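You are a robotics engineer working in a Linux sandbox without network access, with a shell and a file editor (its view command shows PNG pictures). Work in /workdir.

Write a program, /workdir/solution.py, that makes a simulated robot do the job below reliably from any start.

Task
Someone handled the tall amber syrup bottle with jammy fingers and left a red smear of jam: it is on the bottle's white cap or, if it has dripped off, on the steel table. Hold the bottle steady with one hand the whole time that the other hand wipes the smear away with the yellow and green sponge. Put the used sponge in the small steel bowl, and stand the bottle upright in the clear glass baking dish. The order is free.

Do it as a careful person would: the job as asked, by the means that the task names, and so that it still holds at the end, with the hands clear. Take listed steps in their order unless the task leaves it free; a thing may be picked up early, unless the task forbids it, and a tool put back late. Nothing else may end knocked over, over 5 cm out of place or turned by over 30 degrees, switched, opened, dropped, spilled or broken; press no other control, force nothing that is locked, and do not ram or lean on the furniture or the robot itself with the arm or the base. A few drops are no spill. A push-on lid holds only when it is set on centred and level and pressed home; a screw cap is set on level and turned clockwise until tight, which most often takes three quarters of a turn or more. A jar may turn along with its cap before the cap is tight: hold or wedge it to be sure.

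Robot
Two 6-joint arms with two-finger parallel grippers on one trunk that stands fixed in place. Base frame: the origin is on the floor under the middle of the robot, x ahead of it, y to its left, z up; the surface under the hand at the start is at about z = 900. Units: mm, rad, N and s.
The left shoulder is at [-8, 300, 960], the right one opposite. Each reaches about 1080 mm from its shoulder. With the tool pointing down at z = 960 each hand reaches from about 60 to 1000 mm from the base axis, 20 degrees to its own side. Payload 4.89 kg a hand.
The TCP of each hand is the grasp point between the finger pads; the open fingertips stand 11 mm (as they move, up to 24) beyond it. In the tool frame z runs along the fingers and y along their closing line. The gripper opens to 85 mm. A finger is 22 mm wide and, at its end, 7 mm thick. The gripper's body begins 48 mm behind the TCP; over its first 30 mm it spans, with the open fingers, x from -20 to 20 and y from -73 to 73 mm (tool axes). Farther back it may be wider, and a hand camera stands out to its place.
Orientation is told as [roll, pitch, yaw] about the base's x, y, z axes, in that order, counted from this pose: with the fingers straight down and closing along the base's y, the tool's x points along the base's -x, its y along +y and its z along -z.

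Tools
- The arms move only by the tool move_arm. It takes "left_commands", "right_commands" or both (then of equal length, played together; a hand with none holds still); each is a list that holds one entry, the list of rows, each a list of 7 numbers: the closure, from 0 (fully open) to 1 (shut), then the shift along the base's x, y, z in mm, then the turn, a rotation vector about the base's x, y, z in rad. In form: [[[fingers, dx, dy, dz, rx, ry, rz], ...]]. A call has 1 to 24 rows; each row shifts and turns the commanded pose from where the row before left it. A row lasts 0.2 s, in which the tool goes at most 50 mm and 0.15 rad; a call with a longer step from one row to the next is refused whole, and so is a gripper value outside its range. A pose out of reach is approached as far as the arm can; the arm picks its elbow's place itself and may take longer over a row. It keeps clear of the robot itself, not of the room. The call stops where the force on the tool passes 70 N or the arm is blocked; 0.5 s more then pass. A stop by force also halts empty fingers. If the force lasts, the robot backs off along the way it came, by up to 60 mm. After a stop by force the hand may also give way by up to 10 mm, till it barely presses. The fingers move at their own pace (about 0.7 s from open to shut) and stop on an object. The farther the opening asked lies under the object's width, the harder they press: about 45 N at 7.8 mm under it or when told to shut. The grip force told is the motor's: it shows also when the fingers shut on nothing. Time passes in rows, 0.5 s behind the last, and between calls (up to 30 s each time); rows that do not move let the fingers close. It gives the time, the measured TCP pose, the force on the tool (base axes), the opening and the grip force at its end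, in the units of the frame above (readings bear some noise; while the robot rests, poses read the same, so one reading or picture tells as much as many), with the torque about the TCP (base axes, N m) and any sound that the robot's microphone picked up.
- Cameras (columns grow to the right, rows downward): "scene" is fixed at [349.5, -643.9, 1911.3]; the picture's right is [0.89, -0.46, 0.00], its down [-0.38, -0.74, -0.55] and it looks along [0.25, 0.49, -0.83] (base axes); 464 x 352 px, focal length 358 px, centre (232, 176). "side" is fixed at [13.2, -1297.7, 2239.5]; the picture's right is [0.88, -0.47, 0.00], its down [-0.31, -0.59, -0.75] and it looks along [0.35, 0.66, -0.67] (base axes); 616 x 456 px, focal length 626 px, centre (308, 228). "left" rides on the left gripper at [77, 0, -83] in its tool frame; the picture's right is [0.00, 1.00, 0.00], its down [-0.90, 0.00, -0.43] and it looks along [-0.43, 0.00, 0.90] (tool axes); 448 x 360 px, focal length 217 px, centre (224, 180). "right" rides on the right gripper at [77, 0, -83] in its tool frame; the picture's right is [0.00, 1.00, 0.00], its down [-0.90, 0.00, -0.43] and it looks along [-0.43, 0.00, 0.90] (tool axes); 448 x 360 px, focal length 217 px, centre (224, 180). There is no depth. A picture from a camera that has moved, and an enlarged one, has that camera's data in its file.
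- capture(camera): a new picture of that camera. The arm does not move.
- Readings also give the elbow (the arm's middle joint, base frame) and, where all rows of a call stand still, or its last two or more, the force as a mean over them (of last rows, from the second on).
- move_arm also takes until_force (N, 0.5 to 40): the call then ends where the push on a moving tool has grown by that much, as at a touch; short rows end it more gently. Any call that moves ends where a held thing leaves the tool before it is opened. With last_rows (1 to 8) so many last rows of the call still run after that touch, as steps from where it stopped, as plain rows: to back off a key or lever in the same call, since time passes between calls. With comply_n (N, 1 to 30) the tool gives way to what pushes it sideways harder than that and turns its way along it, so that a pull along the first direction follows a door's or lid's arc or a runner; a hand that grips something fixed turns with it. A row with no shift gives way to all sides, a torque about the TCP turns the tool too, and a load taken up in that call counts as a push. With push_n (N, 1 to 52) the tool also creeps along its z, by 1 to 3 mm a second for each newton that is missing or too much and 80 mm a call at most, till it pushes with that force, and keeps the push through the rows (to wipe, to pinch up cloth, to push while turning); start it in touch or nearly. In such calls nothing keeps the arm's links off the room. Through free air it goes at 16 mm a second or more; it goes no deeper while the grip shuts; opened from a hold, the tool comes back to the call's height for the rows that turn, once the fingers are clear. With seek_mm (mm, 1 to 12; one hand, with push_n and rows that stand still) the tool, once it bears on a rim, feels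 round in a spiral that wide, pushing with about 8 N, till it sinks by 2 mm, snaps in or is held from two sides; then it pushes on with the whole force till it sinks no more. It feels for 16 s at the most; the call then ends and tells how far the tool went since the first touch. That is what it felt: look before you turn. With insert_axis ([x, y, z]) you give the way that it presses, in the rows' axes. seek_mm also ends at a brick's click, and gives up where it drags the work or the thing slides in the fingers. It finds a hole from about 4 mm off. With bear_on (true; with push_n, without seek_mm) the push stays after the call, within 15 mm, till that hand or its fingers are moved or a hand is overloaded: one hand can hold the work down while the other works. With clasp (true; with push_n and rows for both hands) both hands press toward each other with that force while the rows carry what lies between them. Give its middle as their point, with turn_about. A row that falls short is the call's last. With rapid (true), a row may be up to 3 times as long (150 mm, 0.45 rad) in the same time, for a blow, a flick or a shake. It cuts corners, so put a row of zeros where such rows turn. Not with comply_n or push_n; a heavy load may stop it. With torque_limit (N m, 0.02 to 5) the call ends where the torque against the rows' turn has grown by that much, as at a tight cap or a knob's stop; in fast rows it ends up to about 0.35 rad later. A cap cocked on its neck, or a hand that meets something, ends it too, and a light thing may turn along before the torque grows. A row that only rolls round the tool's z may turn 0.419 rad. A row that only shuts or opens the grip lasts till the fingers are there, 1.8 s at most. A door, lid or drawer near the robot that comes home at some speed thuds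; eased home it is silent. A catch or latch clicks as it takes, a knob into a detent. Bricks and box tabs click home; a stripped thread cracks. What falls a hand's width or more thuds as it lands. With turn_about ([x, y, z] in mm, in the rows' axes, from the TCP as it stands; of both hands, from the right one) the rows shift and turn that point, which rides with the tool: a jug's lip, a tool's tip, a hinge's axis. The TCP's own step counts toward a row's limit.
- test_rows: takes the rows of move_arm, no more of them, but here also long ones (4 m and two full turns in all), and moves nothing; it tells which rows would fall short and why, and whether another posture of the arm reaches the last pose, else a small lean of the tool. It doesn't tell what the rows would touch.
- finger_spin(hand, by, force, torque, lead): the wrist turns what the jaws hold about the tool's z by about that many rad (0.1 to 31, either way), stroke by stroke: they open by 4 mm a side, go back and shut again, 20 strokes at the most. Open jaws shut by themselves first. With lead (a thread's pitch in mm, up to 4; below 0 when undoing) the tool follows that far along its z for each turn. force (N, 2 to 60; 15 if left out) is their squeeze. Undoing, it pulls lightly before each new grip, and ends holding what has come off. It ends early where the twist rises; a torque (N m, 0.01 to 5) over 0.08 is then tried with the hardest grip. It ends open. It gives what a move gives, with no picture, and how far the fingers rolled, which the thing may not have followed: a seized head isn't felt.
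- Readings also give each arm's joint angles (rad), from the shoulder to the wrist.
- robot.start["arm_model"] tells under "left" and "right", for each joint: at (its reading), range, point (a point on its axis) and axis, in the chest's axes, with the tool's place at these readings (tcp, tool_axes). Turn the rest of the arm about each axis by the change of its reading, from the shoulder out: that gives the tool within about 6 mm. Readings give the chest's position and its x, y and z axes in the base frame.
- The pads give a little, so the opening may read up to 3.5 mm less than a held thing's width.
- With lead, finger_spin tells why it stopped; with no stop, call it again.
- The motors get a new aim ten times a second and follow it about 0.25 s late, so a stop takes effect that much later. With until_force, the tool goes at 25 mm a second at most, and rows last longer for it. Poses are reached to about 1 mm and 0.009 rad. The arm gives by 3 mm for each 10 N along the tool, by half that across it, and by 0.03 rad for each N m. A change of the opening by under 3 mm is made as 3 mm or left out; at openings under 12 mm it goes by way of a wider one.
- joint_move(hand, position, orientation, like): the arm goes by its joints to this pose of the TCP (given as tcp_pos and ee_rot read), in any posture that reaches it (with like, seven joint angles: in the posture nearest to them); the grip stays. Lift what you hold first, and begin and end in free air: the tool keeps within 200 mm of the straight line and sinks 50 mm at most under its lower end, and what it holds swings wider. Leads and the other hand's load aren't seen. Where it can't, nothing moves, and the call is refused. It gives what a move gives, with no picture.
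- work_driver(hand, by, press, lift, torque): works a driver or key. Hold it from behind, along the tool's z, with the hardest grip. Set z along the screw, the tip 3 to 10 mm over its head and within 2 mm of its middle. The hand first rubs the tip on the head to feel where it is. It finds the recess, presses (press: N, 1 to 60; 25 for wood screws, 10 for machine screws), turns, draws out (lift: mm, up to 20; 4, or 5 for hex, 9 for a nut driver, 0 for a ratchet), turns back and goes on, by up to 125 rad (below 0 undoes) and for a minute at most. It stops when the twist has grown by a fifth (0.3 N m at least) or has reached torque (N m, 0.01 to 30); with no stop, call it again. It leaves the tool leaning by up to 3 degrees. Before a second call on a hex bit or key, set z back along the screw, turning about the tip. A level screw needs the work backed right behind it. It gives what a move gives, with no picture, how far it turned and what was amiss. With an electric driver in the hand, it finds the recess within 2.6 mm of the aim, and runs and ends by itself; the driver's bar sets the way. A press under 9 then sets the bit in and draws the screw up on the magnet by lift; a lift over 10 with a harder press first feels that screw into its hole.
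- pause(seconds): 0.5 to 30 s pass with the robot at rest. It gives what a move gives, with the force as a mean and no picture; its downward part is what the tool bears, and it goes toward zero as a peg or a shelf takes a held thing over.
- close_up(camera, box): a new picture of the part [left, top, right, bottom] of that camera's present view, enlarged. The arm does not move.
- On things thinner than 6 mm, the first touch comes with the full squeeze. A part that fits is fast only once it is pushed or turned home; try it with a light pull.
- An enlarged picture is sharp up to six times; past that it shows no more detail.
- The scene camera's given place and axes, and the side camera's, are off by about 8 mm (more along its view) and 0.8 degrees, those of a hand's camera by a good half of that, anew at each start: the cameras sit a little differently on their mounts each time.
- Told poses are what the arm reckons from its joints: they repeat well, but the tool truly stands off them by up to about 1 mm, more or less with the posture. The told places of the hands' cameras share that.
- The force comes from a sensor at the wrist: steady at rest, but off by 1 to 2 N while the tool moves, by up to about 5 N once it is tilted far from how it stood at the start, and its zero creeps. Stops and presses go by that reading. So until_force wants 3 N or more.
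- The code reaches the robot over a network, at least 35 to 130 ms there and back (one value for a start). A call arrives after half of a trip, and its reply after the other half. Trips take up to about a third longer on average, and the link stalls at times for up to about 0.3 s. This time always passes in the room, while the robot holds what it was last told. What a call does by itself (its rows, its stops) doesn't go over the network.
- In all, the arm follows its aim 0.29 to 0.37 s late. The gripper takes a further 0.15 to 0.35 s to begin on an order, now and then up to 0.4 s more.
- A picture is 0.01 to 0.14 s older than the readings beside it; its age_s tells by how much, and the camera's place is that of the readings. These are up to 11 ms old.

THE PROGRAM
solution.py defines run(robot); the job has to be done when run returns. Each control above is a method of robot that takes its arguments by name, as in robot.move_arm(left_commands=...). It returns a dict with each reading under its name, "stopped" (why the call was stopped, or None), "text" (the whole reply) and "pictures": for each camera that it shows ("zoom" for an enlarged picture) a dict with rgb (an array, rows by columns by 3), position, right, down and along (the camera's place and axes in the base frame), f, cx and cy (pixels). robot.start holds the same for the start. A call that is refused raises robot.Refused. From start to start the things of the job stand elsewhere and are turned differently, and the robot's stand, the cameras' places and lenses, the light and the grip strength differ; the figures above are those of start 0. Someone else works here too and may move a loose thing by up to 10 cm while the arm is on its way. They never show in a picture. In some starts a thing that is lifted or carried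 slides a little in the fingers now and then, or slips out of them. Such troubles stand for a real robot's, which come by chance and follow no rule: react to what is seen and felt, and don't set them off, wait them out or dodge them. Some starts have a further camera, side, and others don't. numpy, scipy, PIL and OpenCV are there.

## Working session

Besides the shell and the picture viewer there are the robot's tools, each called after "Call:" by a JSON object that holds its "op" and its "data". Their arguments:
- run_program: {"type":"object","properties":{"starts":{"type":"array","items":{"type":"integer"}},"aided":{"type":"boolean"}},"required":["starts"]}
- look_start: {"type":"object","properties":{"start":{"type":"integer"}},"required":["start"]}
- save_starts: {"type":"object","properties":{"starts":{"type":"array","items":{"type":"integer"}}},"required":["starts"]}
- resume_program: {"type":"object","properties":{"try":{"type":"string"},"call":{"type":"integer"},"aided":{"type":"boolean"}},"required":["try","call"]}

Start 0 reads:
time_s: 0.0
left_tcp_pos: [379.0, 83.7, 1314.9]
left_ee_rot: [0.0, 0.0, 0.0]
left_contact_force: [0.0, 0.0, 0.0]
left_torque: [0.0, 0.0, 0.0]
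left_opening: 85.1
left_grasp_force: 0.0
left_joint angles: [0.518, -0.021, 0.0, 1.136, 1.115, 1.571, 0.518]
left_elbow: [48.9, 417.9, 1385.0]
right_tcp_pos: [326.0, -210.5, 1314.6]
right_ee_rot: [0.0, 0.0, 0.0]
right_contact_force: [0.0, 0.0, 0.0]
right_torque: [0.0, 0.0, 0.0]
right_opening: 85.1
right_grasp_force: 0.0
right_joint angles: [0.26, -0.312, 0.0, 1.37, 1.058, 1.571, 0.26]
right_elbow: [-68.0, -447.0, 1363.9]
chest position: [-0.0, -0.1, 960.1]
chest axes: [[1.0, -0.0002, 0.0], [0.0002, 1.0, 0.0], [0.0, 0.0, 1.0]]
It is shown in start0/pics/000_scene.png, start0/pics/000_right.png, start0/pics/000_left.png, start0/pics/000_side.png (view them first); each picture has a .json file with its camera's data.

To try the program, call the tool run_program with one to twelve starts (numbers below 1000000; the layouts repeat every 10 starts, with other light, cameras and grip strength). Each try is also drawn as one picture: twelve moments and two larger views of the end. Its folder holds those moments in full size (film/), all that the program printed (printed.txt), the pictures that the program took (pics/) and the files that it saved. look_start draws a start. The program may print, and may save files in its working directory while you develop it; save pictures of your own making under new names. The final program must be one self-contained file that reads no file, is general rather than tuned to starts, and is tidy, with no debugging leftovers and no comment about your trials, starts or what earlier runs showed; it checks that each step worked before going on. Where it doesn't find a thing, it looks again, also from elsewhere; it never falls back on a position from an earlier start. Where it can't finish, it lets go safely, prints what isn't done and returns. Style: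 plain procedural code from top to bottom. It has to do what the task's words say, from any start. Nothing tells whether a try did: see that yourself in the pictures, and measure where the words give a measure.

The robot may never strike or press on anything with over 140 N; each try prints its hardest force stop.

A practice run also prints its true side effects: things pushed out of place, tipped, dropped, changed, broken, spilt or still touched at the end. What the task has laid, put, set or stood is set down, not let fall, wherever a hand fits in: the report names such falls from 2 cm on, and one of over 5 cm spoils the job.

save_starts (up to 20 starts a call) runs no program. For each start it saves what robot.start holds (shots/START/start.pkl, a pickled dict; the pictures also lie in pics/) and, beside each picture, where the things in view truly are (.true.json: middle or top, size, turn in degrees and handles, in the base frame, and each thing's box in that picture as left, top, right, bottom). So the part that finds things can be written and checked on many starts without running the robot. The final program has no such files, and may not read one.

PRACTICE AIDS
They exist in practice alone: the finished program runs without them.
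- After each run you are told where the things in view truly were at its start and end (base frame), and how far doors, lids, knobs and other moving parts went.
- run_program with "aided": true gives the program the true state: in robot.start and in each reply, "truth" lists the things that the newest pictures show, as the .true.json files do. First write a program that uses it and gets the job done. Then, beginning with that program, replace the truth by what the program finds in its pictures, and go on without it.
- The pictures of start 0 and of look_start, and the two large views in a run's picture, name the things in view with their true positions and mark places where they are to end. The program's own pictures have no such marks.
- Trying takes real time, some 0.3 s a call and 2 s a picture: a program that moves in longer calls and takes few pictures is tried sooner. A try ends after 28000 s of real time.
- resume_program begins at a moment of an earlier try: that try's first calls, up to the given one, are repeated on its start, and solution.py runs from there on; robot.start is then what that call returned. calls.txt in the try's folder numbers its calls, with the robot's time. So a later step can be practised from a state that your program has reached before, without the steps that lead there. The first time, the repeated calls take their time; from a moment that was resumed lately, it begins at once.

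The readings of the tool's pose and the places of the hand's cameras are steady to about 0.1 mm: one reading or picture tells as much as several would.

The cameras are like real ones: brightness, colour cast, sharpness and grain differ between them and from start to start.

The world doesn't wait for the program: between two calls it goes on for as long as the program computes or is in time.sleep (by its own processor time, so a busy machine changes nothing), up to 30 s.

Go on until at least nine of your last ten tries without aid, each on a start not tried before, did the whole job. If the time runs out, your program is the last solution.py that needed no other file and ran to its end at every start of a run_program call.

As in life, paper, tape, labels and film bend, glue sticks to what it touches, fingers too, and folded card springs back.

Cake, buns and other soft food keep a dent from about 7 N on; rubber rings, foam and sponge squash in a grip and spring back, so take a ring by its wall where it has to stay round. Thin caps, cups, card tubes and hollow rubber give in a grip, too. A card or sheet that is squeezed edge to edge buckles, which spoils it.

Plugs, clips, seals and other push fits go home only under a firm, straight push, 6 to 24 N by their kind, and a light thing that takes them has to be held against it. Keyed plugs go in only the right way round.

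```bash
cd /workdir; ls -laR . | head -50; cat start0/pics/*.json; nproc; free -g; python3 -V
```

```text
.:
total 16
drwxr-xr-x  4 agent agent 4096 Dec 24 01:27 .
drwxr-xr-x 22 root  root  4096 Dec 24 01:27 ..
drwxr-xr-x  2 agent agent 4096 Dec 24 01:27 pics
drwxr-xr-x  3 agent agent 4096 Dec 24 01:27 start0

./pics:
total 8
drwxr-xr-x 2 agent agent 4096 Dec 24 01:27 .
drwxr-xr-x 4 agent agent 4096 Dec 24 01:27 ..

./start0:
total 12
drwxr-xr-x 3 agent agent 4096 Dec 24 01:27 .
drwxr-xr-x 4 agent agent 4096 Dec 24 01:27 ..
drwxr-xr-x 2 agent agent 4096 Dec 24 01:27 pics

./start0/pics:
total 1112
drwxr-xr-x 2 agent agent   4096 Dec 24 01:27 .
drwxr-xr-x 3 agent agent   4096 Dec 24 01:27 ..
-rw-r--r-- 1 agent agent    194 Jan  1  1970 000_left.json
-rw-r--r-- 1 agent agent 214297 Jan  1  1970 000_left.png
-rw-r--r-- 1 agent agent    195 Jan  1  1970 000_right.json
-rw-r--r-- 1 agent agent 202059 Jan  1  1970 000_right.png
-rw-r--r-- 1 agent agent    196 Jan  1  1970 000_scene.json
-rw-r--r-- 1 agent agent 226778 Jan  1  1970 000_scene.png
-rw-r--r-- 1 agent agent    195 Jan  1  1970 000_side.json
-rw-r--r-- 1 agent agent 459347 Jan  1  1970 000_side.png
{"position": [302.7, 84.1, 1397.9], "right": [0.0013, 1.0, -0.0005], "down": [0.9029, -0.0009, 0.4298], "along": [0.4298, -0.0009, -0.9029], "f": 217.2, "cx": 224.0, "cy": 180.0, "age_s": 0.034}{"position": [250.3, -210.0, 1397.7], "right": [0.0004, 1.0, -0.0012], "down": [0.9028, 0.0001, 0.4301], "along": [0.4301, -0.0013, -0.9028], "f": 217.2, "cx": 224.0, "cy": 180.0, "age_s": 0.049}{"position": [349.5, -643.9, 1911.3], "right": [0.8889, -0.4581, 0.0], "down": [-0.3817, -0.7405, -0.5532], "along": [0.2535, 0.4917, -0.833], "f": 358.1, "cx": 232.0, "cy": 176.0, "age_s": 0.114}{"position": [13.2, -1297.7, 2239.5], "right":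 [0.8816, -0.472, 0.0], "down": [-0.3142, -0.587, -0.7461], "along": [0.3521, 0.6578, -0.6658], "f": 626.4, "cx": 308.0, "cy": 228.0, "age_s": 0.114}2
               total        used        free      shared  buff/cache   available
Mem:               3           0           3           0           0           3
Swap:              0           0           0
Python 3.13.15
```

View /workdir/start0/pics/000_scene.png

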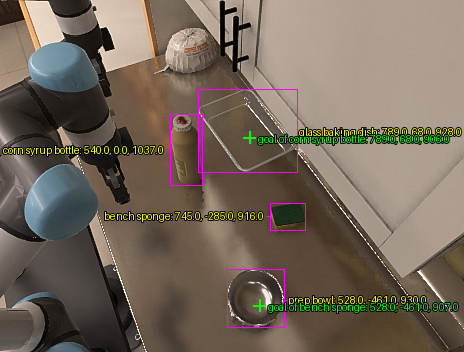

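View /workdir/start0/pics/000_side.png

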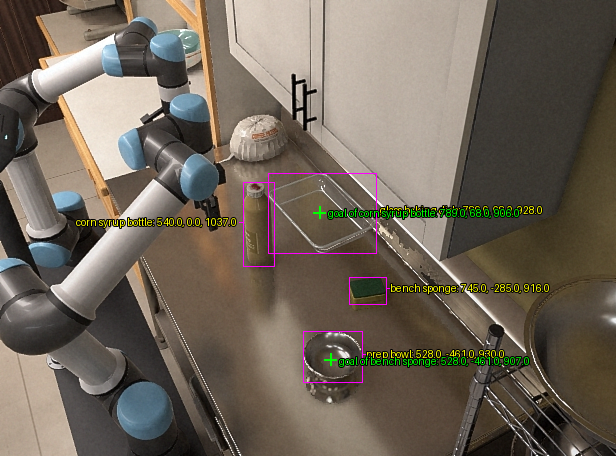

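View /workdir/start0/pics/000_left.png

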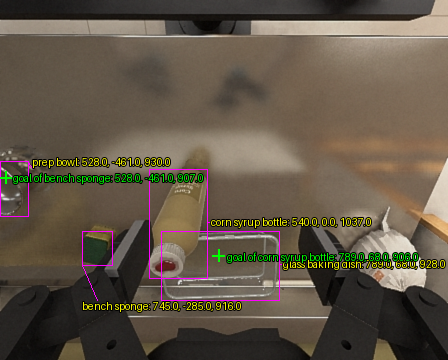

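View /workdir/start0/pics/000_right.png

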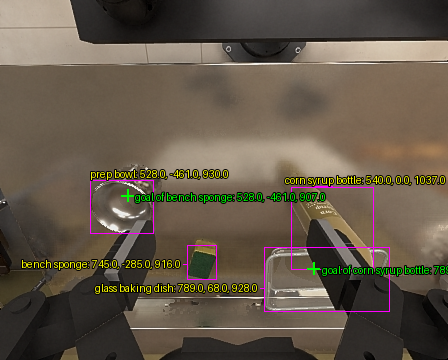

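Call:
{"op": "save_starts", "data": {"starts": [0,1,2,3,4,5,6,7,8,9,10,11,12,13,14,15,16,17,18,19]}}

```text
shots/0: start.pkl, pics/000_scene.true.json, pics/000_right.true.json, pics/000_left.true.json, pics/000_side.true.json
shots/1: start.pkl, pics/000_scene.true.json, pics/000_right.true.json, pics/000_left.true.json, pics/000_side.true.json
shots/2: start.pkl, pics/000_scene.true.json, pics/000_right.true.json, pics/000_left.true.json, pics/000_side.true.json
shots/3: start.pkl, pics/000_scene.true.json, pics/000_right.true.json, pics/000_left.true.json, pics/000_side.true.json
shots/4: start.pkl, pics/000_scene.true.json, pics/000_right.true.json, pics/000_left.true.json, pics/000_side.true.json
shots/5: start.pkl, pics/000_scene.true.json, pics/000_right.true.json, pics/000_left.true.json, pics/000_side.true.json
shots/6: start.pkl, pics/000_scene.true.json, pics/000_right.true.json, pics/000_left.true.json, pics/000_side.true.json
shots/7: start.pkl, pics/000_scene.true.json, pics/000_right.true.json, pics/000_left.true.json, pics/000_side.true.json
shots/8: start.pkl, pics/000_scene.true.json, pics/000_right.true.json, pics/000_left.true.json, pics/000_side.true.json
shots/9: start.pkl, pics/000_scene.true.json, pics/000_right.true.json, pics/000_left.true.json, pics/000_side.true.json
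shots/10: start.pkl, pics/000_scene.true.json, pics/000_right.true.json, pics/000_left.true.json, pics/000_side.true.json
shots/11: start.pkl, pics/000_scene.true.json, pics/000_right.true.json, pics/000_left.true.json, pics/000_side.true.json
shots/12: start.pkl, pics/000_scene.true.json, pics/000_right.true.json, pics/000_left.true.json, pics/000_side.true.json
shots/13: start.pkl, pics/000_scene.true.json, pics/000_right.true.json, pics/000_left.true.json, pics/000_side.true.json
shots/14: start.pkl, pics/000_scene.true.json, pics/000_right.true.json, pics/000_left.true.json, pics/000_side.true.json
shots/15: start.pkl, pics/000_scene.true.json, pics/000_right.true.json, pics/000_left.true.json, pics/000_side.true.json
shots/16: start.pkl, pics/000_scene.true.json, pics/000_right.true.json, pics/000_left.true.json, pics/000_side.true.json
shots/17: start.pkl, pics/000_scene.true.json, pics/000_right.true.json, pics/000_left.true.json, pics/000_side.true.json
shots/18: start.pkl, pics/000_scene.true.json, pics/000_right.true.json, pics/000_left.true.json, pics/000_side.true.json
shots/19: start.pkl, pics/000_scene.true.json, pics/000_right.true.json, pics/000_left.true.json, pics/000_side.true.json
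```

```bash
cd /workdir; ls -R shots/0; for f in shots/0/pics/*.true.json; do echo $f; cat $f; echo; done; python3 -c "
import pickle,pprint
d=pickle.load(open('shots/0/start.pkl','rb'))
for k,v in d.items():
    if k=='pictures':
        for c,p in v.items(): print(c,{a:(b if a!='rgb' else (b.shape,b.dtype)) for a,b in p.items()})
    else: print(k); pprint.pprint(v,width=200)
"
```

```text
shots/0:
pics
start.pkl

shots/0/pics:
000_left.json
000_left.png
000_left.true.json
000_right.json
000_right.png
000_right.true.json
000_scene.json
000_scene.png
000_scene.true.json
000_side.json
000_side.png
000_side.true.json
shots/0/pics/000_left.true.json
{"time_s": 0.0, "things": [{"name": "corn syrup bottle", "centre": [540.0, 0.0, 1037.0], "size": [80.0, 80.0, 275.0], "yaw": -90.0, "tilt": 0, "foot_top_z": [900.0, 1175.0], "box": [149, 169, 207, 278]}, {"name": "bench sponge", "centre": [745.0, -285.0, 916.0], "corners": [[797.0, -270.0, 903.0], [711.0, -243.0, 903.0], [693.0, -300.0, 903.0], [779.0, -327.0, 917.0]], "top_z": 932.0, "box": [82, 231, 112, 265]}, {"name": "prep bowl", "centre": [528.0, -461.0, 930.0], "size": [142.0, 142.0, 59.0], "yaw": 49.0, "tilt": 0, "foot_top_z": [900.0, 959.0], "box": [0, 161, 28, 216]}, {"name": "glass baking dish", "centre": [789.0, 68.0, 928.0], "size": [325.0, 225.0, 56.0], "yaw": 93.0, "tilt": 0, "foot_top_z": [900.0, 956.0], "box": [161, 231, 279, 300]}]}
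shots/0/pics/000_right.true.json
{"time_s": 0.0, "things": [{"name": "corn syrup bottle", "centre": [540.0, 0.0, 1037.0], "size": [80.0, 80.0, 275.0], "yaw": -90.0, "tilt": 0, "foot_top_z": [900.0, 1175.0], "box": [291, 187, 373, 269]}, {"name": "bench sponge", "centre": [745.0, -285.0, 916.0], "corners": [[797.0, -270.0, 903.0], [711.0, -243.0, 903.0], [693.0, -300.0, 903.0], [779.0, -327.0, 917.0]], "top_z": 932.0, "box": [187, 245, 216, 279]}, {"name": "prep bowl", "centre": [528.0, -461.0, 930.0], "size": [142.0, 142.0, 59.0], "yaw": 49.0, "tilt": 0, "foot_top_z": [900.0, 959.0], "box": [90, 180, 153, 233]}, {"name": "glass baking dish", "centre": [789.0, 68.0, 928.0], "size": [325.0, 225.0, 56.0], "yaw": 93.0, "tilt": 0, "foot_top_z": [900.0, 956.0], "box": [264, 247, 389, 311]}]}
shots/0/pics/000_scene.true.json
{"time_s": 0.0, "things": [{"name": "corn syrup bottle", "centre": [540.0, 0.0, 1037.0], "size": [80.0, 80.0, 275.0], "yaw": -90.0, "tilt": 0, "foot_top_z": [900.0, 1175.0], "box": [170, 114, 202, 185]}, {"name": "bench sponge", "centre": [745.0, -285.0, 916.0], "corners": [[797.0, -270.0, 903.0], [711.0, -243.0, 903.0], [693.0, -300.0, 903.0], [779.0, -327.0, 917.0]], "top_z": 932.0, "box": [270, 203, 305, 230]}, {"name": "prep bowl", "centre": [528.0, -461.0, 930.0], "size": [142.0, 142.0, 59.0], "yaw": 49.0, "tilt": 0, "foot_top_z": [900.0, 959.0], "box": [227, 269, 284, 327]}, {"name": "glass baking dish", "centre": [789.0, 68.0, 928.0], "size": [325.0, 225.0, 56.0], "yaw": 93.0, "tilt": 0, "foot_top_z": [900.0, 956.0], "box": [198, 89, 297, 172]}]}
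shots/0/pics/000_side.true.json
{"time_s": 0.0, "things": [{"name": "corn syrup bottle", "centre": [540.0, 0.0, 1037.0], "size": [80.0, 80.0, 275.0], "yaw": -90.0, "tilt": 0, "foot_top_z": [900.0, 1175.0], "box": [243, 182, 274, 266]}, {"name": "bench sponge", "centre": [745.0, -285.0, 916.0], "corners": [[797.0, -270.0, 903.0], [711.0, -243.0, 903.0], [693.0, -300.0, 903.0], [779.0, -327.0, 917.0]], "top_z": 932.0, "box": [349, 277, 386, 304]}, {"name": "prep bowl", "centre": [528.0, -461.0, 930.0], "size": [142.0, 142.0, 59.0], "yaw": 49.0, "tilt": 0, "foot_top_z": [900.0, 959.0], "box": [303, 331, 362, 382]}, {"name": "glass baking dish", "centre": [789.0, 68.0, 928.0], "size": [325.0, 225.0, 56.0], "yaw": 93.0, "tilt": 0, "foot_top_z": [900.0, 956.0], "box": [268, 173, 376, 253]}]}
stopped
None
text
('time_s: 0.0\n'
 'left_tcp_pos: [379.0, 83.7, 1314.9]\n'
 'left_ee_rot: [0.0, 0.0, 0.0]\n'
 'left_contact_force: [0.0, 0.0, 0.0]\n'
 'left_torque: [0.0, 0.0, 0.0]\n'
 'left_opening: 85.1\n'
 'left_grasp_force: 0.0\n'
 'left_joint angles: [0.518, -0.021, 0.0, 1.136, 1.115, 1.571, 0.518]\n'
 'left_elbow: [48.9, 417.9, 1385.0]\n'
 'right_tcp_pos: [326.0, -210.5, 1314.6]\n'
 'right_ee_rot: [0.0, 0.0, 0.0]\n'
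 'right_contact_force: [0.0, 0.0, 0.0]\n'
 'right_torque: [0.0, 0.0, 0.0]\n'
 'right_opening: 85.1\n'
 'right_grasp_force: 0.0\n'
 'right_joint angles: [0.26, -0.312, 0.0, 1.37, 1.058, 1.571, 0.26]\n'
 'right_elbow: [-68.0, -447.0, 1363.9]\n'
 'chest position: [-0.0, -0.1, 960.1]\n'
 'chest axes: [[1.0, -0.0002, 0.0], [0.0002, 1.0, 0.0], [0.0, 0.0, 1.0]]')
time_s
0.0
left_tcp_pos
[379.0, 83.7, 1314.9]
left_ee_rot
[0.0, 0.0, 0.0]
left_contact_force
[0.0, 0.0, 0.0]
left_torque
[0.0, 0.0, 0.0]
left_opening
85.1
left_grasp_force
0.0
left_joint angles
[0.518, -0.021, 0.0, 1.136, 1.115, 1.571, 0.518]
left_elbow
[48.9, 417.9, 1385.0]
right_tcp_pos
[326.0, -210.5, 1314.6]
right_ee_rot
[0.0, 0.0, 0.0]
right_contact_force
[0.0, 0.0, 0.0]
right_torque
[0.0, 0.0, 0.0]
right_opening
85.1
right_grasp_force
0.0
right_joint angles
[0.26, -0.312, 0.0, 1.37, 1.058, 1.571, 0.26]
right_elbow
[-68.0, -447.0, 1363.9]
chest position
[-0.0, -0.1, 960.1]
chest axes
[[1.0, -0.0002, 0.0], [0.0002, 1.0, 0.0], [0.0, 0.0, 1.0]]
scene {'position': array([ 349.5, -643.9, 1911.3]), 'right': array([ 0.8889, -0.4581,  0.    ]), 'down': array([-0.3817, -0.7405, -0.5532]), 'along': array([ 0.2535,  0.4917, -0.833 ]), 'f': 358.1, 'cx': 232.0, 'cy': 176.0, 'age_s': 0.114, 'rgb': ((352, 464, 3), dtype('uint8'))}
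right {'position': array([ 250.3, -210. , 1397.7]), 'right': array([ 4.0e-04,  1.0e+00, -1.2e-03]), 'down': array([9.028e-01, 1.000e-04, 4.301e-01]), 'along': array([ 0.4301, -0.0013, -0.9028]), 'f': 217.2, 'cx': 224.0, 'cy': 180.0, 'age_s': 0.049, 'rgb': ((360, 448, 3), dtype('uint8'))}
left {'position': array([ 302.7,   84.1, 1397.9]), 'right': array([ 1.3e-03,  1.0e+00, -5.0e-04]), 'down': array([ 9.029e-01, -9.000e-04,  4.298e-01]), 'along': array([ 4.298e-01, -9.000e-04, -9.029e-01]), 'f': 217.2, 'cx': 224.0, 'cy': 180.0, 'age_s': 0.034, 'rgb': ((360, 448, 3), dtype('uint8'))}
side {'position': array([   13.2, -1297.7,  2239.5]), 'right': array([ 0.8816, -0.472 ,  0.    ]), 'down': array([-0.3142, -0.587 , -0.7461]), 'along': array([ 0.3521,  0.6578, -0.6658]), 'f': 626.4, 'cx': 308.0, 'cy': 228.0, 'age_s': 0.114, 'rgb': ((456, 616, 3), dtype('uint8'))}
arm_model
{'left': {'at': [0.51836, -0.02007, 0.0, 1.13656, 1.11579, 1.5708, 0.51766],
          'axis': [[0.0, 0.0, -1.0], [0.4954, 0.8687, 0.0], [0.0, 0.0, 0.0], [0.4954, 0.8687, 0.0], [-0.4954, -0.8687, 0.0], [0.8687, -0.4954, -0.0005], [0.0004, -0.0003, 1.0]],
          'point': [[60.0, 420.0, 0.0], [-8.4, 300.1, 0.0], [-8.4, 300.1, 0.0], [49.1, 418.2, 424.9], [355.1, 243.7, 597.0], [292.2, 133.3, 597.0], [379.0, 83.8, 496.9]],
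          'range': [[-2.96706, 2.96706], [-1.65806, 1.95477], [0.0, 0.0], [0.03491, 2.86234], [-1.15192, 4.76475], [-2.96706, 2.96706], [-3.05433, 3.05433]],
          'slides': [False, False, False, False, False, False, False],
          'tcp': [378.9, 83.9, 354.9],
          'tool_axes': [[-1.0, 0.0006, 0.0004], [0.0006, 1.0, 0.0003], [-0.0004, 0.0003, -1.0]]},
 'right': {'at': [0.26058, -0.31224, 0.0, 1.37026, 1.05784, 1.57132, 0.2604],
           'axis': [[0.0, 0.0, 1.0], [-0.2576, 0.9662, 0.0], [0.0, 0.0, 0.0], [-0.2576, 0.9662, 0.0], [0.2576, -0.9662, 0.0], [-0.9662, -0.2576, 0.0002], [-0.0001, -0.0005, -1.0]],
           'point': [[60.0, -420.0, 0.0], [24.4, -286.7, 0.0], [24.4, -286.7, 0.0], [-67.9, -446.9, 404.5], [262.2, -358.9, 596.7], [229.4, -236.1, 596.7], [326.0, -210.4, 496.7]],
           'range': [[-2.96706, 2.96706], [-1.65806, 1.95477], [0.0, 0.0], [0.03491, 2.86234], [-1.15192, 4.76475], [-2.96706, 2.96706], [-3.05433, 3.05433]],
           'slides': [False, False, False, False, False, False, False],
           'tcp': [326.0, -210.5, 354.7],
           'tool_axes': [[-1.0, -0.0002, 0.0001], [-0.0002, 1.0, -0.0005], [-0.0001, -0.0005, -1.0]]}}
```

```bash
cd /workdir; mkdir -p dev; cat > dev/common.py <<'E'
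import pickle, json, glob, numpy as np, cv2
def load(s):
    d=pickle.load(open(f'/workdir/shots/{s}/start.pkl','rb'))
    T={}
    for f in glob.glob(f'/workdir/shots/{s}/pics/*.true.json'):
        for t in json.load(open(f))['things']:
            T[t['name']]=t
    return d,T
def save(name,rgb): cv2.imwrite(name,np.ascontiguousarray(rgb[...,::-1]) if rgb.ndim==3 else rgb)
def grid(ims,nc):
    h=max(i.shape[0] for i in ims); w=max(i.shape[1] for i in ims)
    nr=(len(ims)+nc-1)//nc
    o=np.zeros((nr*h,nc*w,3),np.uint8)
    for k,i in enumerate(ims):
        if i.ndim==2: i=np.dstack([i]*3)
        o[k//nc*h:k//nc*h+i.shape[0],k%nc*w:k%nc*w+i.shape[1]]=i
    return o
E
cd dev; python3 -c "
from common import *
for s in range(20):
    d,T=load(s)
    print(s,d['left_tcp_pos'],d['right_tcp_pos'],d['chest position'],list(d['pictures']),d['pictures']['scene']['position'],d['pictures']['scene']['f'],d['pictures']['left']['f'])
    for n,t in T.items(): print('    ',{k:v for k,v in t.items() if k!='box'})
for c in ['scene','side','left','right']:
    save(f'g_{c}.png',grid([load(s)[0]['pictures'][c]['rgb'] for s in range(12)],4 if c!='side' else 3))
"
```

```text
0 [379.0, 83.7, 1314.9] [326.0, -210.5, 1314.6] [-0.0, -0.1, 960.1] ['scene', 'right', 'left', 'side'] [ 349.5 -643.9 1911.3] 358.1 217.2
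     {'name': 'corn syrup bottle', 'centre': [540.0, 0.0, 1037.0], 'size': [80.0, 80.0, 275.0], 'yaw': -90.0, 'tilt': 0, 'foot_top_z': [900.0, 1175.0]}
     {'name': 'bench sponge', 'centre': [745.0, -285.0, 916.0], 'corners': [[797.0, -270.0, 903.0], [711.0, -243.0, 903.0], [693.0, -300.0, 903.0], [779.0, -327.0, 917.0]], 'top_z': 932.0}
     {'name': 'prep bowl', 'centre': [528.0, -461.0, 930.0], 'size': [142.0, 142.0, 59.0], 'yaw': 49.0, 'tilt': 0, 'foot_top_z': [900.0, 959.0]}
     {'name': 'glass baking dish', 'centre': [789.0, 68.0, 928.0], 'size': [325.0, 225.0, 56.0], 'yaw': 93.0, 'tilt': 0, 'foot_top_z': [900.0, 956.0]}
1 [352.4, 162.2, 1375.4] [358.5, -148.1, 1362.8] [-0.0, 0.1, 959.9] ['scene', 'right', 'left', 'side'] [ 529.3  810.  1613.8] 336.0 217.2
     {'name': 'corn syrup bottle', 'centre': [555.0, -13.0, 1037.0], 'size': [80.0, 80.0, 275.0], 'yaw': -40.0, 'tilt': 0, 'foot_top_z': [900.0, 1175.0]}
     {'name': 'bench sponge', 'centre': [649.0, -307.0, 916.0], 'corners': [[702.0, -297.0, 903.0], [660.0, -254.0, 917.0], [596.0, -317.0, 929.0], [638.0, -360.0, 903.0]], 'top_z': 932.0}
     {'name': 'prep bowl', 'centre': [745.0, -158.0, 930.0], 'size': [142.0, 142.0, 59.0], 'yaw': 173.0, 'tilt': 0, 'foot_top_z': [900.0, 959.0]}
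     {'name': 'glass baking dish', 'centre': [695.0, 266.0, 928.0], 'size': [325.0, 225.0, 56.0], 'yaw': 178.0, 'tilt': 0, 'foot_top_z': [900.0, 956.0]}
2 [370.2, 116.2, 1335.7] [313.4, -229.0, 1372.0] [0.1, -0.0, 960.0] ['scene', 'right', 'left', 'side'] [  124.9 -1152.2  1868.5] 483.6 217.2
     {'name': 'corn syrup bottle', 'centre': [529.0, 8.0, 1037.0], 'size': [80.0, 80.0, 275.0], 'yaw': 58.0, 'tilt': 0, 'foot_top_z': [900.0, 1175.0]}
     {'name': 'bench sponge', 'centre': [598.0, -391.0, 916.0], 'corners': [[632.0, -349.0, 917.0], [572.0, -344.0, 903.0], [564.0, -433.0, 903.0], [624.0, -439.0, 903.0]], 'top_z': 932.0}
     {'name': 'prep bowl', 'centre': [744.0, -435.0, 930.0], 'size': [142.0, 142.0, 59.0], 'yaw': -109.0, 'tilt': 0, 'foot_top_z': [900.0, 959.0]}
     {'name': 'glass baking dish', 'centre': [746.0, 258.0, 928.0], 'size': [325.0, 225.0, 56.0], 'yaw': -97.0, 'tilt': 0, 'foot_top_z': [900.0, 956.0]}
3 [367.2, 127.8, 1315.0] [355.3, -156.5, 1314.9] [-0.0, 0.1, 960.1] ['scene', 'right', 'left', 'side'] [ 257.9 1058.  1925.2] 483.6 217.2
     {'name': 'corn syrup bottle', 'centre': [607.0, 4.0, 1037.0], 'size': [80.0, 80.0, 275.0], 'yaw': -14.0, 'tilt': 0, 'foot_top_z': [900.0, 1175.0]}
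     {'name': 'bench sponge', 'centre': [578.0, -264.0, 916.0], 'corners': [[609.0, -308.0, 903.0], [607.0, -219.0, 917.0], [547.0, -220.0, 903.0], [549.0, -310.0, 903.0]], 'top_z': 932.0}
     {'name': 'prep bowl', 'centre': [849.0, -218.0, 930.0], 'size': [142.0, 142.0, 59.0], 'yaw': -75.0, 'tilt': 0, 'foot_top_z': [900.0, 959.0]}
     {'name': 'glass baking dish', 'centre': [733.0, 280.0, 928.0], 'size': [325.0, 225.0, 56.0], 'yaw': -5.0, 'tilt': 0, 'foot_top_z': [900.0, 956.0]}
4 [366.1, 127.5, 1339.4] [371.4, -114.3, 1315.2] [0.0, 0.2, 960.0] ['scene', 'right', 'left', 'side'] [ 391.5  712.9 1940. ] 395.4 217.2
     {'name': 'corn syrup bottle', 'centre': [544.0, 35.0, 1037.0], 'size': [80.0, 80.0, 275.0], 'yaw': -59.0, 'tilt': 0, 'foot_top_z': [900.0, 1175.0]}
     {'name': 'bench sponge', 'centre': [439.0, -115.0, 916.0], 'corners': [[487.0, -140.0, 917.0], [444.0, -61.0, 929.0], [391.0, -90.0, 903.0], [434.0, -169.0, 903.0]], 'top_z': 932.0}
     {'name': 'prep bowl', 'centre': [731.0, -262.0, 930.0], 'size': [142.0, 142.0, 59.0], 'yaw': -94.0, 'tilt': 0, 'foot_top_z': [900.0, 959.0]}
     {'name': 'glass baking dish', 'centre': [677.0, 299.0, 928.0], 'size': [325.0, 225.0, 56.0], 'yaw': 76.0, 'tilt': 0, 'foot_top_z': [900.0, 956.0]}
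5 [376.1, 95.1, 1341.1] [381.5, -281.8, 1314.9] [0.1, 0.2, 960.1] ['scene', 'right', 'left', 'side'] [ 352.4  479.9 2014.6] 328.9 217.2
     {'name': 'corn syrup bottle', 'centre': [537.0, -18.0, 1037.0], 'size': [80.0, 80.0, 275.0], 'yaw': 57.0, 'tilt': 0, 'foot_top_z': [900.0, 1175.0]}
     {'name': 'bench sponge', 'centre': [804.0, -233.0, 916.0], 'corners': [[837.0, -275.0, 917.0], [830.0, -186.0, 903.0], [771.0, -191.0, 917.0], [778.0, -280.0, 929.0]], 'top_z': 932.0}
     {'name': 'prep bowl', 'centre': [672.0, -480.0, 930.0], 'size': [142.0, 142.0, 59.0], 'yaw': -47.0, 'tilt': 0, 'foot_top_z': [900.0, 959.0]}
     {'name': 'glass baking dish', 'centre': [654.0, 249.0, 928.0], 'size': [325.0, 225.0, 56.0], 'yaw': 156.0, 'tilt': 0, 'foot_top_z': [900.0, 956.0]}
6 [379.2, 80.8, 1341.9] [337.1, -192.5, 1314.5] [-0.0, 0.0, 959.9] ['scene', 'right', 'left', 'side'] [ 316.5  711.1 1770.5] 369.6 217.2
     {'name': 'corn syrup bottle', 'centre': [489.0, -19.0, 1037.0], 'size': [80.0, 80.0, 275.0], 'yaw': 142.0, 'tilt': 0, 'foot_top_z': [900.0, 1175.0]}
     {'name': 'bench sponge', 'centre': [345.0, -197.0, 916.0], 'corners': [[387.0, -164.0, 903.0], [330.0, -145.0, 903.0], [303.0, -230.0, 929.0], [359.0, -249.0, 903.0]], 'top_z': 932.0}
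     {'name': 'prep bowl', 'centre': [573.0, -303.0, 930.0], 'size': [142.0, 142.0, 59.0], 'yaw': 114.0, 'tilt': 0, 'foot_top_z': [900.0, 959.0]}
     {'name': 'glass baking dish', 'centre': [734.0, 223.0, 928.0], 'size': [325.0, 225.0, 56.0], 'yaw': -101.0, 'tilt': 0, 'foot_top_z': [900.0, 956.0]}
7 [346.7, 173.1, 1314.5] [350.7, -166.4, 1372.6] [-0.3, 0.1, 960.1] ['scene', 'right', 'left', 'side'] [ 251.7 -606.7 1839.5] 483.6 217.2
     {'name': 'corn syrup bottle', 'centre': [540.0, 50.0, 1037.0], 'size': [80.0, 80.0, 275.0], 'yaw': -90.0, 'tilt': 0, 'foot_top_z': [900.0, 1175.0]}
     {'name': 'bench sponge', 'centre': [562.0, -88.0, 916.0], 'corners': [[600.0, -126.0, 903.0], [583.0, -38.0, 903.0], [524.0, -50.0, 917.0], [541.0, -138.0, 929.0]], 'top_z': 932.0}
     {'name': 'prep bowl', 'centre': [766.0, -270.0, 930.0], 'size': [142.0, 142.0, 59.0], 'yaw': 47.0, 'tilt': 0, 'foot_top_z': [900.0, 959.0]}
     {'name': 'glass baking dish', 'centre': [764.0, 192.0, 928.0], 'size': [325.0, 225.0, 56.0], 'yaw': -95.0, 'tilt': 0, 'foot_top_z': [900.0, 956.0]}
8 [358.6, 146.9, 1369.2] [335.2, -196.2, 1360.5] [0.1, 0.1, 960.1] ['scene', 'right', 'left', 'side'] [ 262.6  860.1 1676.5] 361.0 217.2
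     {'name': 'corn syrup bottle', 'centre': [472.0, -5.0, 1037.0], 'size': [80.0, 80.0, 275.0], 'yaw': 32.0, 'tilt': 0, 'foot_top_z': [900.0, 1175.0]}
     {'name': 'bench sponge', 'centre': [731.0, -153.0, 916.0], 'corners': [[783.0, -140.0, 903.0], [699.0, -110.0, 903.0], [679.0, -166.0, 903.0], [763.0, -197.0, 917.0]], 'top_z': 932.0}
     {'name': 'prep bowl', 'centre': [798.0, -325.0, 930.0], 'size': [142.0, 142.0, 59.0], 'yaw': -92.0, 'tilt': 0, 'foot_top_z': [900.0, 959.0]}
     {'name': 'glass baking dish', 'centre': [615.0, 266.0, 928.0], 'size': [325.0, 225.0, 56.0], 'yaw': -94.0, 'tilt': 0, 'foot_top_z': [900.0, 956.0]}
9 [382.9, 64.5, 1314.8] [379.0, -284.3, 1314.5] [-0.1, 0.1, 959.9] ['scene', 'right', 'left', 'side'] [ 380.5 -898.2 1759.7] 313.7 217.2
     {'name': 'corn syrup bottle', 'centre': [478.0, -14.0, 1037.0], 'size': [80.0, 80.0, 275.0], 'yaw': 34.0, 'tilt': 0, 'foot_top_z': [900.0, 1175.0]}
     {'name': 'bench sponge', 'centre': [490.0, -166.0, 916.0], 'corners': [[543.0, -177.0, 917.0], [520.0, -121.0, 903.0], [437.0, -155.0, 903.0], [460.0, -211.0, 903.0]], 'top_z': 932.0}
     {'name': 'prep bowl', 'centre': [535.0, -495.0, 930.0], 'size': [142.0, 142.0, 59.0], 'yaw': 49.0, 'tilt': 0, 'foot_top_z': [900.0, 959.0]}
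     {'name': 'glass baking dish', 'centre': [635.0, 232.0, 928.0], 'size': [325.0, 225.0, 56.0], 'yaw': -158.0, 'tilt': 0, 'foot_top_z': [900.0, 956.0]}
10 [375.2, 99.0, 1314.9] [333.1, -198.8, 1359.5] [-0.1, 0.0, 959.9] ['scene', 'right', 'left', 'side'] [  234.6 -1137.1  1889.1] 463.1 217.2
     {'name': 'corn syrup bottle', 'centre': [540.0, 0.0, 1037.0], 'size': [80.0, 80.0, 275.0], 'yaw': -90.0, 'tilt': 0, 'foot_top_z': [900.0, 1175.0]}
     {'name': 'bench sponge', 'centre': [745.0, -285.0, 916.0], 'corners': [[797.0, -270.0, 903.0], [711.0, -243.0, 903.0], [693.0, -300.0, 903.0], [779.0, -327.0, 917.0]], 'top_z': 932.0}
     {'name': 'prep bowl', 'centre': [528.0, -461.0, 930.0], 'size': [142.0, 142.0, 59.0], 'yaw': 49.0, 'tilt': 0, 'foot_top_z': [900.0, 959.0]}
     {'name': 'glass baking dish', 'centre': [789.0, 68.0, 928.0], 'size': [325.0, 225.0, 56.0], 'yaw': 93.0, 'tilt': 0, 'foot_top_z': [900.0, 956.0]}
11 [373.3, 105.1, 1315.2] [333.5, -198.2, 1342.1] [0.1, -0.2, 960.0] ['scene', 'right', 'left', 'side'] [ 394.4  671.3 1781.4] 354.2 217.2
     {'name': 'corn syrup bottle', 'centre': [555.0, -13.0, 1037.0], 'size': [80.0, 80.0, 275.0], 'yaw': -40.0, 'tilt': 0, 'foot_top_z': [900.0, 1175.0]}
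     {'name': 'bench sponge', 'centre': [649.0, -307.0, 916.0], 'corners': [[702.0, -297.0, 903.0], [660.0, -254.0, 917.0], [596.0, -317.0, 929.0], [638.0, -360.0, 903.0]], 'top_z': 932.0}
     {'name': 'prep bowl', 'centre': [745.0, -158.0, 930.0], 'size': [142.0, 142.0, 59.0], 'yaw': 173.0, 'tilt': 0, 'foot_top_z': [900.0, 959.0]}
     {'name': 'glass baking dish', 'centre': [695.0, 266.0, 928.0], 'size': [325.0, 225.0, 56.0], 'yaw': 178.0, 'tilt': 0, 'foot_top_z': [900.0, 956.0]}
12 [369.8, 118.0, 1338.4] [376.0, -289.2, 1314.8] [-0.1, 0.1, 959.9] ['scene', 'right', 'left', 'side'] [ 411.7 -687.1 1970.5] 385.8 217.2
     {'name': 'corn syrup bottle', 'centre': [529.0, 8.0, 1037.0], 'size': [80.0, 80.0, 275.0], 'yaw': 58.0, 'tilt': 0, 'foot_top_z': [900.0, 1175.0]}
     {'name': 'bench sponge', 'centre': [598.0, -391.0, 916.0], 'corners': [[632.0, -349.0, 917.0], [572.0, -344.0, 903.0], [564.0, -433.0, 903.0], [624.0, -438.0, 903.0]], 'top_z': 932.0}
     {'name': 'prep bowl', 'centre': [744.0, -435.0, 930.0], 'size': [142.0, 142.0, 59.0], 'yaw': -109.0, 'tilt': 0, 'foot_top_z': [900.0, 959.0]}
     {'name': 'glass baking dish', 'centre': [746.0, 258.0, 928.0], 'size': [325.0, 225.0, 56.0], 'yaw': -97.0, 'tilt': 0, 'foot_top_z': [900.0, 956.0]}
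13 [365.9, 130.3, 1361.4] [341.9, -183.3, 1314.8] [-0.2, -0.1, 960.0] ['scene', 'right', 'left', 'side'] [ 225.6 -728.4 2155.7] 483.6 217.2
     {'name': 'corn syrup bottle', 'centre': [607.0, 4.0, 1037.0], 'size': [80.0, 80.0, 275.0], 'yaw': -14.0, 'tilt': 0, 'foot_top_z': [900.0, 1175.0]}
     {'name': 'bench sponge', 'centre': [578.0, -264.0, 916.0], 'corners': [[609.0, -308.0, 903.0], [607.0, -219.0, 917.0], [547.0, -220.0, 903.0], [549.0, -310.0, 903.0]], 'top_z': 932.0}
     {'name': 'prep bowl', 'centre': [849.0, -218.0, 930.0], 'size': [142.0, 142.0, 59.0], 'yaw': -75.0, 'tilt': 0, 'foot_top_z': [900.0, 959.0]}
     {'name': 'glass baking dish', 'centre': [733.0, 280.0, 928.0], 'size': [325.0, 225.0, 56.0], 'yaw': -5.0, 'tilt': 0, 'foot_top_z': [900.0, 956.0]}
14 [362.8, 137.5, 1315.4] [347.8, -172.3, 1338.1] [-0.1, 0.1, 960.1] ['scene', 'right', 'left', 'side'] [ 335.8 -986.9 1997.6] 483.6 217.2
     {'name': 'corn syrup bottle', 'centre': [544.0, 35.0, 1037.0], 'size': [80.0, 80.0, 275.0], 'yaw': -59.0, 'tilt': 0, 'foot_top_z': [900.0, 1175.0]}
     {'name': 'bench sponge', 'centre': [439.0, -115.0, 916.0], 'corners': [[487.0, -140.0, 917.0], [444.0, -61.0, 929.0], [391.0, -90.0, 903.0], [434.0, -169.0, 903.0]], 'top_z': 932.0}
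     {'name': 'prep bowl', 'centre': [731.0, -262.0, 930.0], 'size': [142.0, 142.0, 59.0], 'yaw': -94.0, 'tilt': 0, 'foot_top_z': [900.0, 959.0]}
     {'name': 'glass baking dish', 'centre': [677.0, 299.0, 928.0], 'size': [325.0, 225.0, 56.0], 'yaw': 76.0, 'tilt': 0, 'foot_top_z': [900.0, 956.0]}
15 [366.9, 125.9, 1315.2] [316.3, -224.9, 1356.0] [0.1, -0.0, 960.1] ['scene', 'right', 'left', 'side'] [   99.9 -1169.3  1882. ] 483.6 217.2
     {'name': 'corn syrup bottle', 'centre': [537.0, -18.0, 1037.0], 'size': [80.0, 80.0, 275.0], 'yaw': 57.0, 'tilt': 0, 'foot_top_z': [900.0, 1175.0]}
     {'name': 'bench sponge', 'centre': [804.0, -233.0, 916.0], 'corners': [[837.0, -275.0, 917.0], [830.0, -186.0, 903.0], [771.0, -191.0, 917.0], [778.0, -280.0, 929.0]], 'top_z': 932.0}
     {'name': 'prep bowl', 'centre': [672.0, -480.0, 930.0], 'size': [142.0, 142.0, 59.0], 'yaw': -47.0, 'tilt': 0, 'foot_top_z': [900.0, 959.0]}
     {'name': 'glass baking dish', 'centre': [654.0, 249.0, 928.0], 'size': [325.0, 225.0, 56.0], 'yaw': 156.0, 'tilt': 0, 'foot_top_z': [900.0, 956.0]}
16 [376.4, 92.2, 1315.1] [352.3, -162.7, 1363.9] [-0.0, -0.0, 960.1] ['scene', 'right', 'left', 'side'] [ 379.3 -708.2 1781.4] 349.2 217.2
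     {'name': 'corn syrup bottle', 'centre': [489.0, -19.0, 1037.0], 'size': [80.0, 80.0, 275.0], 'yaw': 142.0, 'tilt': 0, 'foot_top_z': [900.0, 1175.0]}
     {'name': 'bench sponge', 'centre': [345.0, -197.0, 916.0], 'corners': [[387.0, -164.0, 903.0], [330.0, -145.0, 903.0], [303.0, -230.0, 929.0], [360.0, -249.0, 903.0]], 'top_z': 932.0}
     {'name': 'prep bowl', 'centre': [573.0, -303.0, 930.0], 'size': [142.0, 142.0, 59.0], 'yaw': 114.0, 'tilt': 0, 'foot_top_z': [900.0, 959.0]}
     {'name': 'glass baking dish', 'centre': [734.0, 223.0, 928.0], 'size': [325.0, 225.0, 56.0], 'yaw': -101.0, 'tilt': 0, 'foot_top_z': [900.0, 956.0]}
17 [358.3, 150.1, 1315.1] [360.8, -141.3, 1358.9] [0.0, 0.0, 960.2] ['scene', 'right', 'left', 'side'] [ 120.4 -902.8 2001.1] 483.6 217.2
     {'name': 'corn syrup bottle', 'centre': [540.0, 50.0, 1037.0], 'size': [80.0, 80.0, 275.0], 'yaw': -90.0, 'tilt': 0, 'foot_top_z': [900.0, 1175.0]}
     {'name': 'bench sponge', 'centre': [562.0, -88.0, 916.0], 'corners': [[600.0, -126.0, 903.0], [583.0, -38.0, 903.0], [524.0, -50.0, 917.0], [541.0, -138.0, 929.0]], 'top_z': 932.0}
     {'name': 'prep bowl', 'centre': [766.0, -270.0, 930.0], 'size': [142.0, 142.0, 59.0], 'yaw': 47.0, 'tilt': 0, 'foot_top_z': [900.0, 959.0]}
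     {'name': 'glass baking dish', 'centre': [764.0, 192.0, 928.0], 'size': [325.0, 225.0, 56.0], 'yaw': -95.0, 'tilt': 0, 'foot_top_z': [900.0, 956.0]}
18 [357.2, 153.0, 1336.7] [352.6, -162.1, 1314.9] [-0.0, -0.2, 959.9] ['scene', 'right', 'left', 'side'] [ 318.7  625.7 1965.9] 414.9 217.2
     {'name': 'corn syrup bottle', 'centre': [472.0, -5.0, 1037.0], 'size': [80.0, 80.0, 275.0], 'yaw': 32.0, 'tilt': 0, 'foot_top_z': [900.0, 1175.0]}
     {'name': 'bench sponge', 'centre': [731.0, -153.0, 916.0], 'corners': [[783.0, -140.0, 903.0], [699.0, -110.0, 903.0], [679.0, -166.0, 903.0], [763.0, -197.0, 917.0]], 'top_z': 932.0}
     {'name': 'prep bowl', 'centre': [798.0, -325.0, 930.0], 'size': [142.0, 142.0, 59.0], 'yaw': -92.0, 'tilt': 0, 'foot_top_z': [900.0, 959.0]}
     {'name': 'glass baking dish', 'centre': [615.0, 266.0, 928.0], 'size': [325.0, 225.0, 56.0], 'yaw': -94.0, 'tilt': 0, 'foot_top_z': [900.0, 956.0]}
19 [382.0, 66.9, 1315.1] [342.4, -182.3, 1315.3] [0.1, 0.0, 960.1] ['scene', 'right', 'left', 'side'] [ 428.2 -875.4 1800.1] 308.3 217.2
     {'name': 'corn syrup bottle', 'centre': [478.0, -14.0, 1037.0], 'size': [80.0, 80.0, 275.0], 'yaw': 34.0, 'tilt': 0, 'foot_top_z': [900.0, 1175.0]}
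     {'name': 'bench sponge', 'centre': [490.0, -166.0, 916.0], 'corners': [[543.0, -177.0, 917.0], [520.0, -121.0, 903.0], [437.0, -155.0, 903.0], [460.0, -211.0, 903.0]], 'top_z': 932.0}
     {'name': 'prep bowl', 'centre': [535.0, -495.0, 930.0], 'size': [142.0, 142.0, 59.0], 'yaw': 49.0, 'tilt': 0, 'foot_top_z': [900.0, 959.0]}
     {'name': 'glass baking dish', 'centre': [635.0, 232.0, 928.0], 'size': [325.0, 225.0, 56.0], 'yaw': -159.0, 'tilt': 0, 'foot_top_z': [900.0, 956.0]}
```

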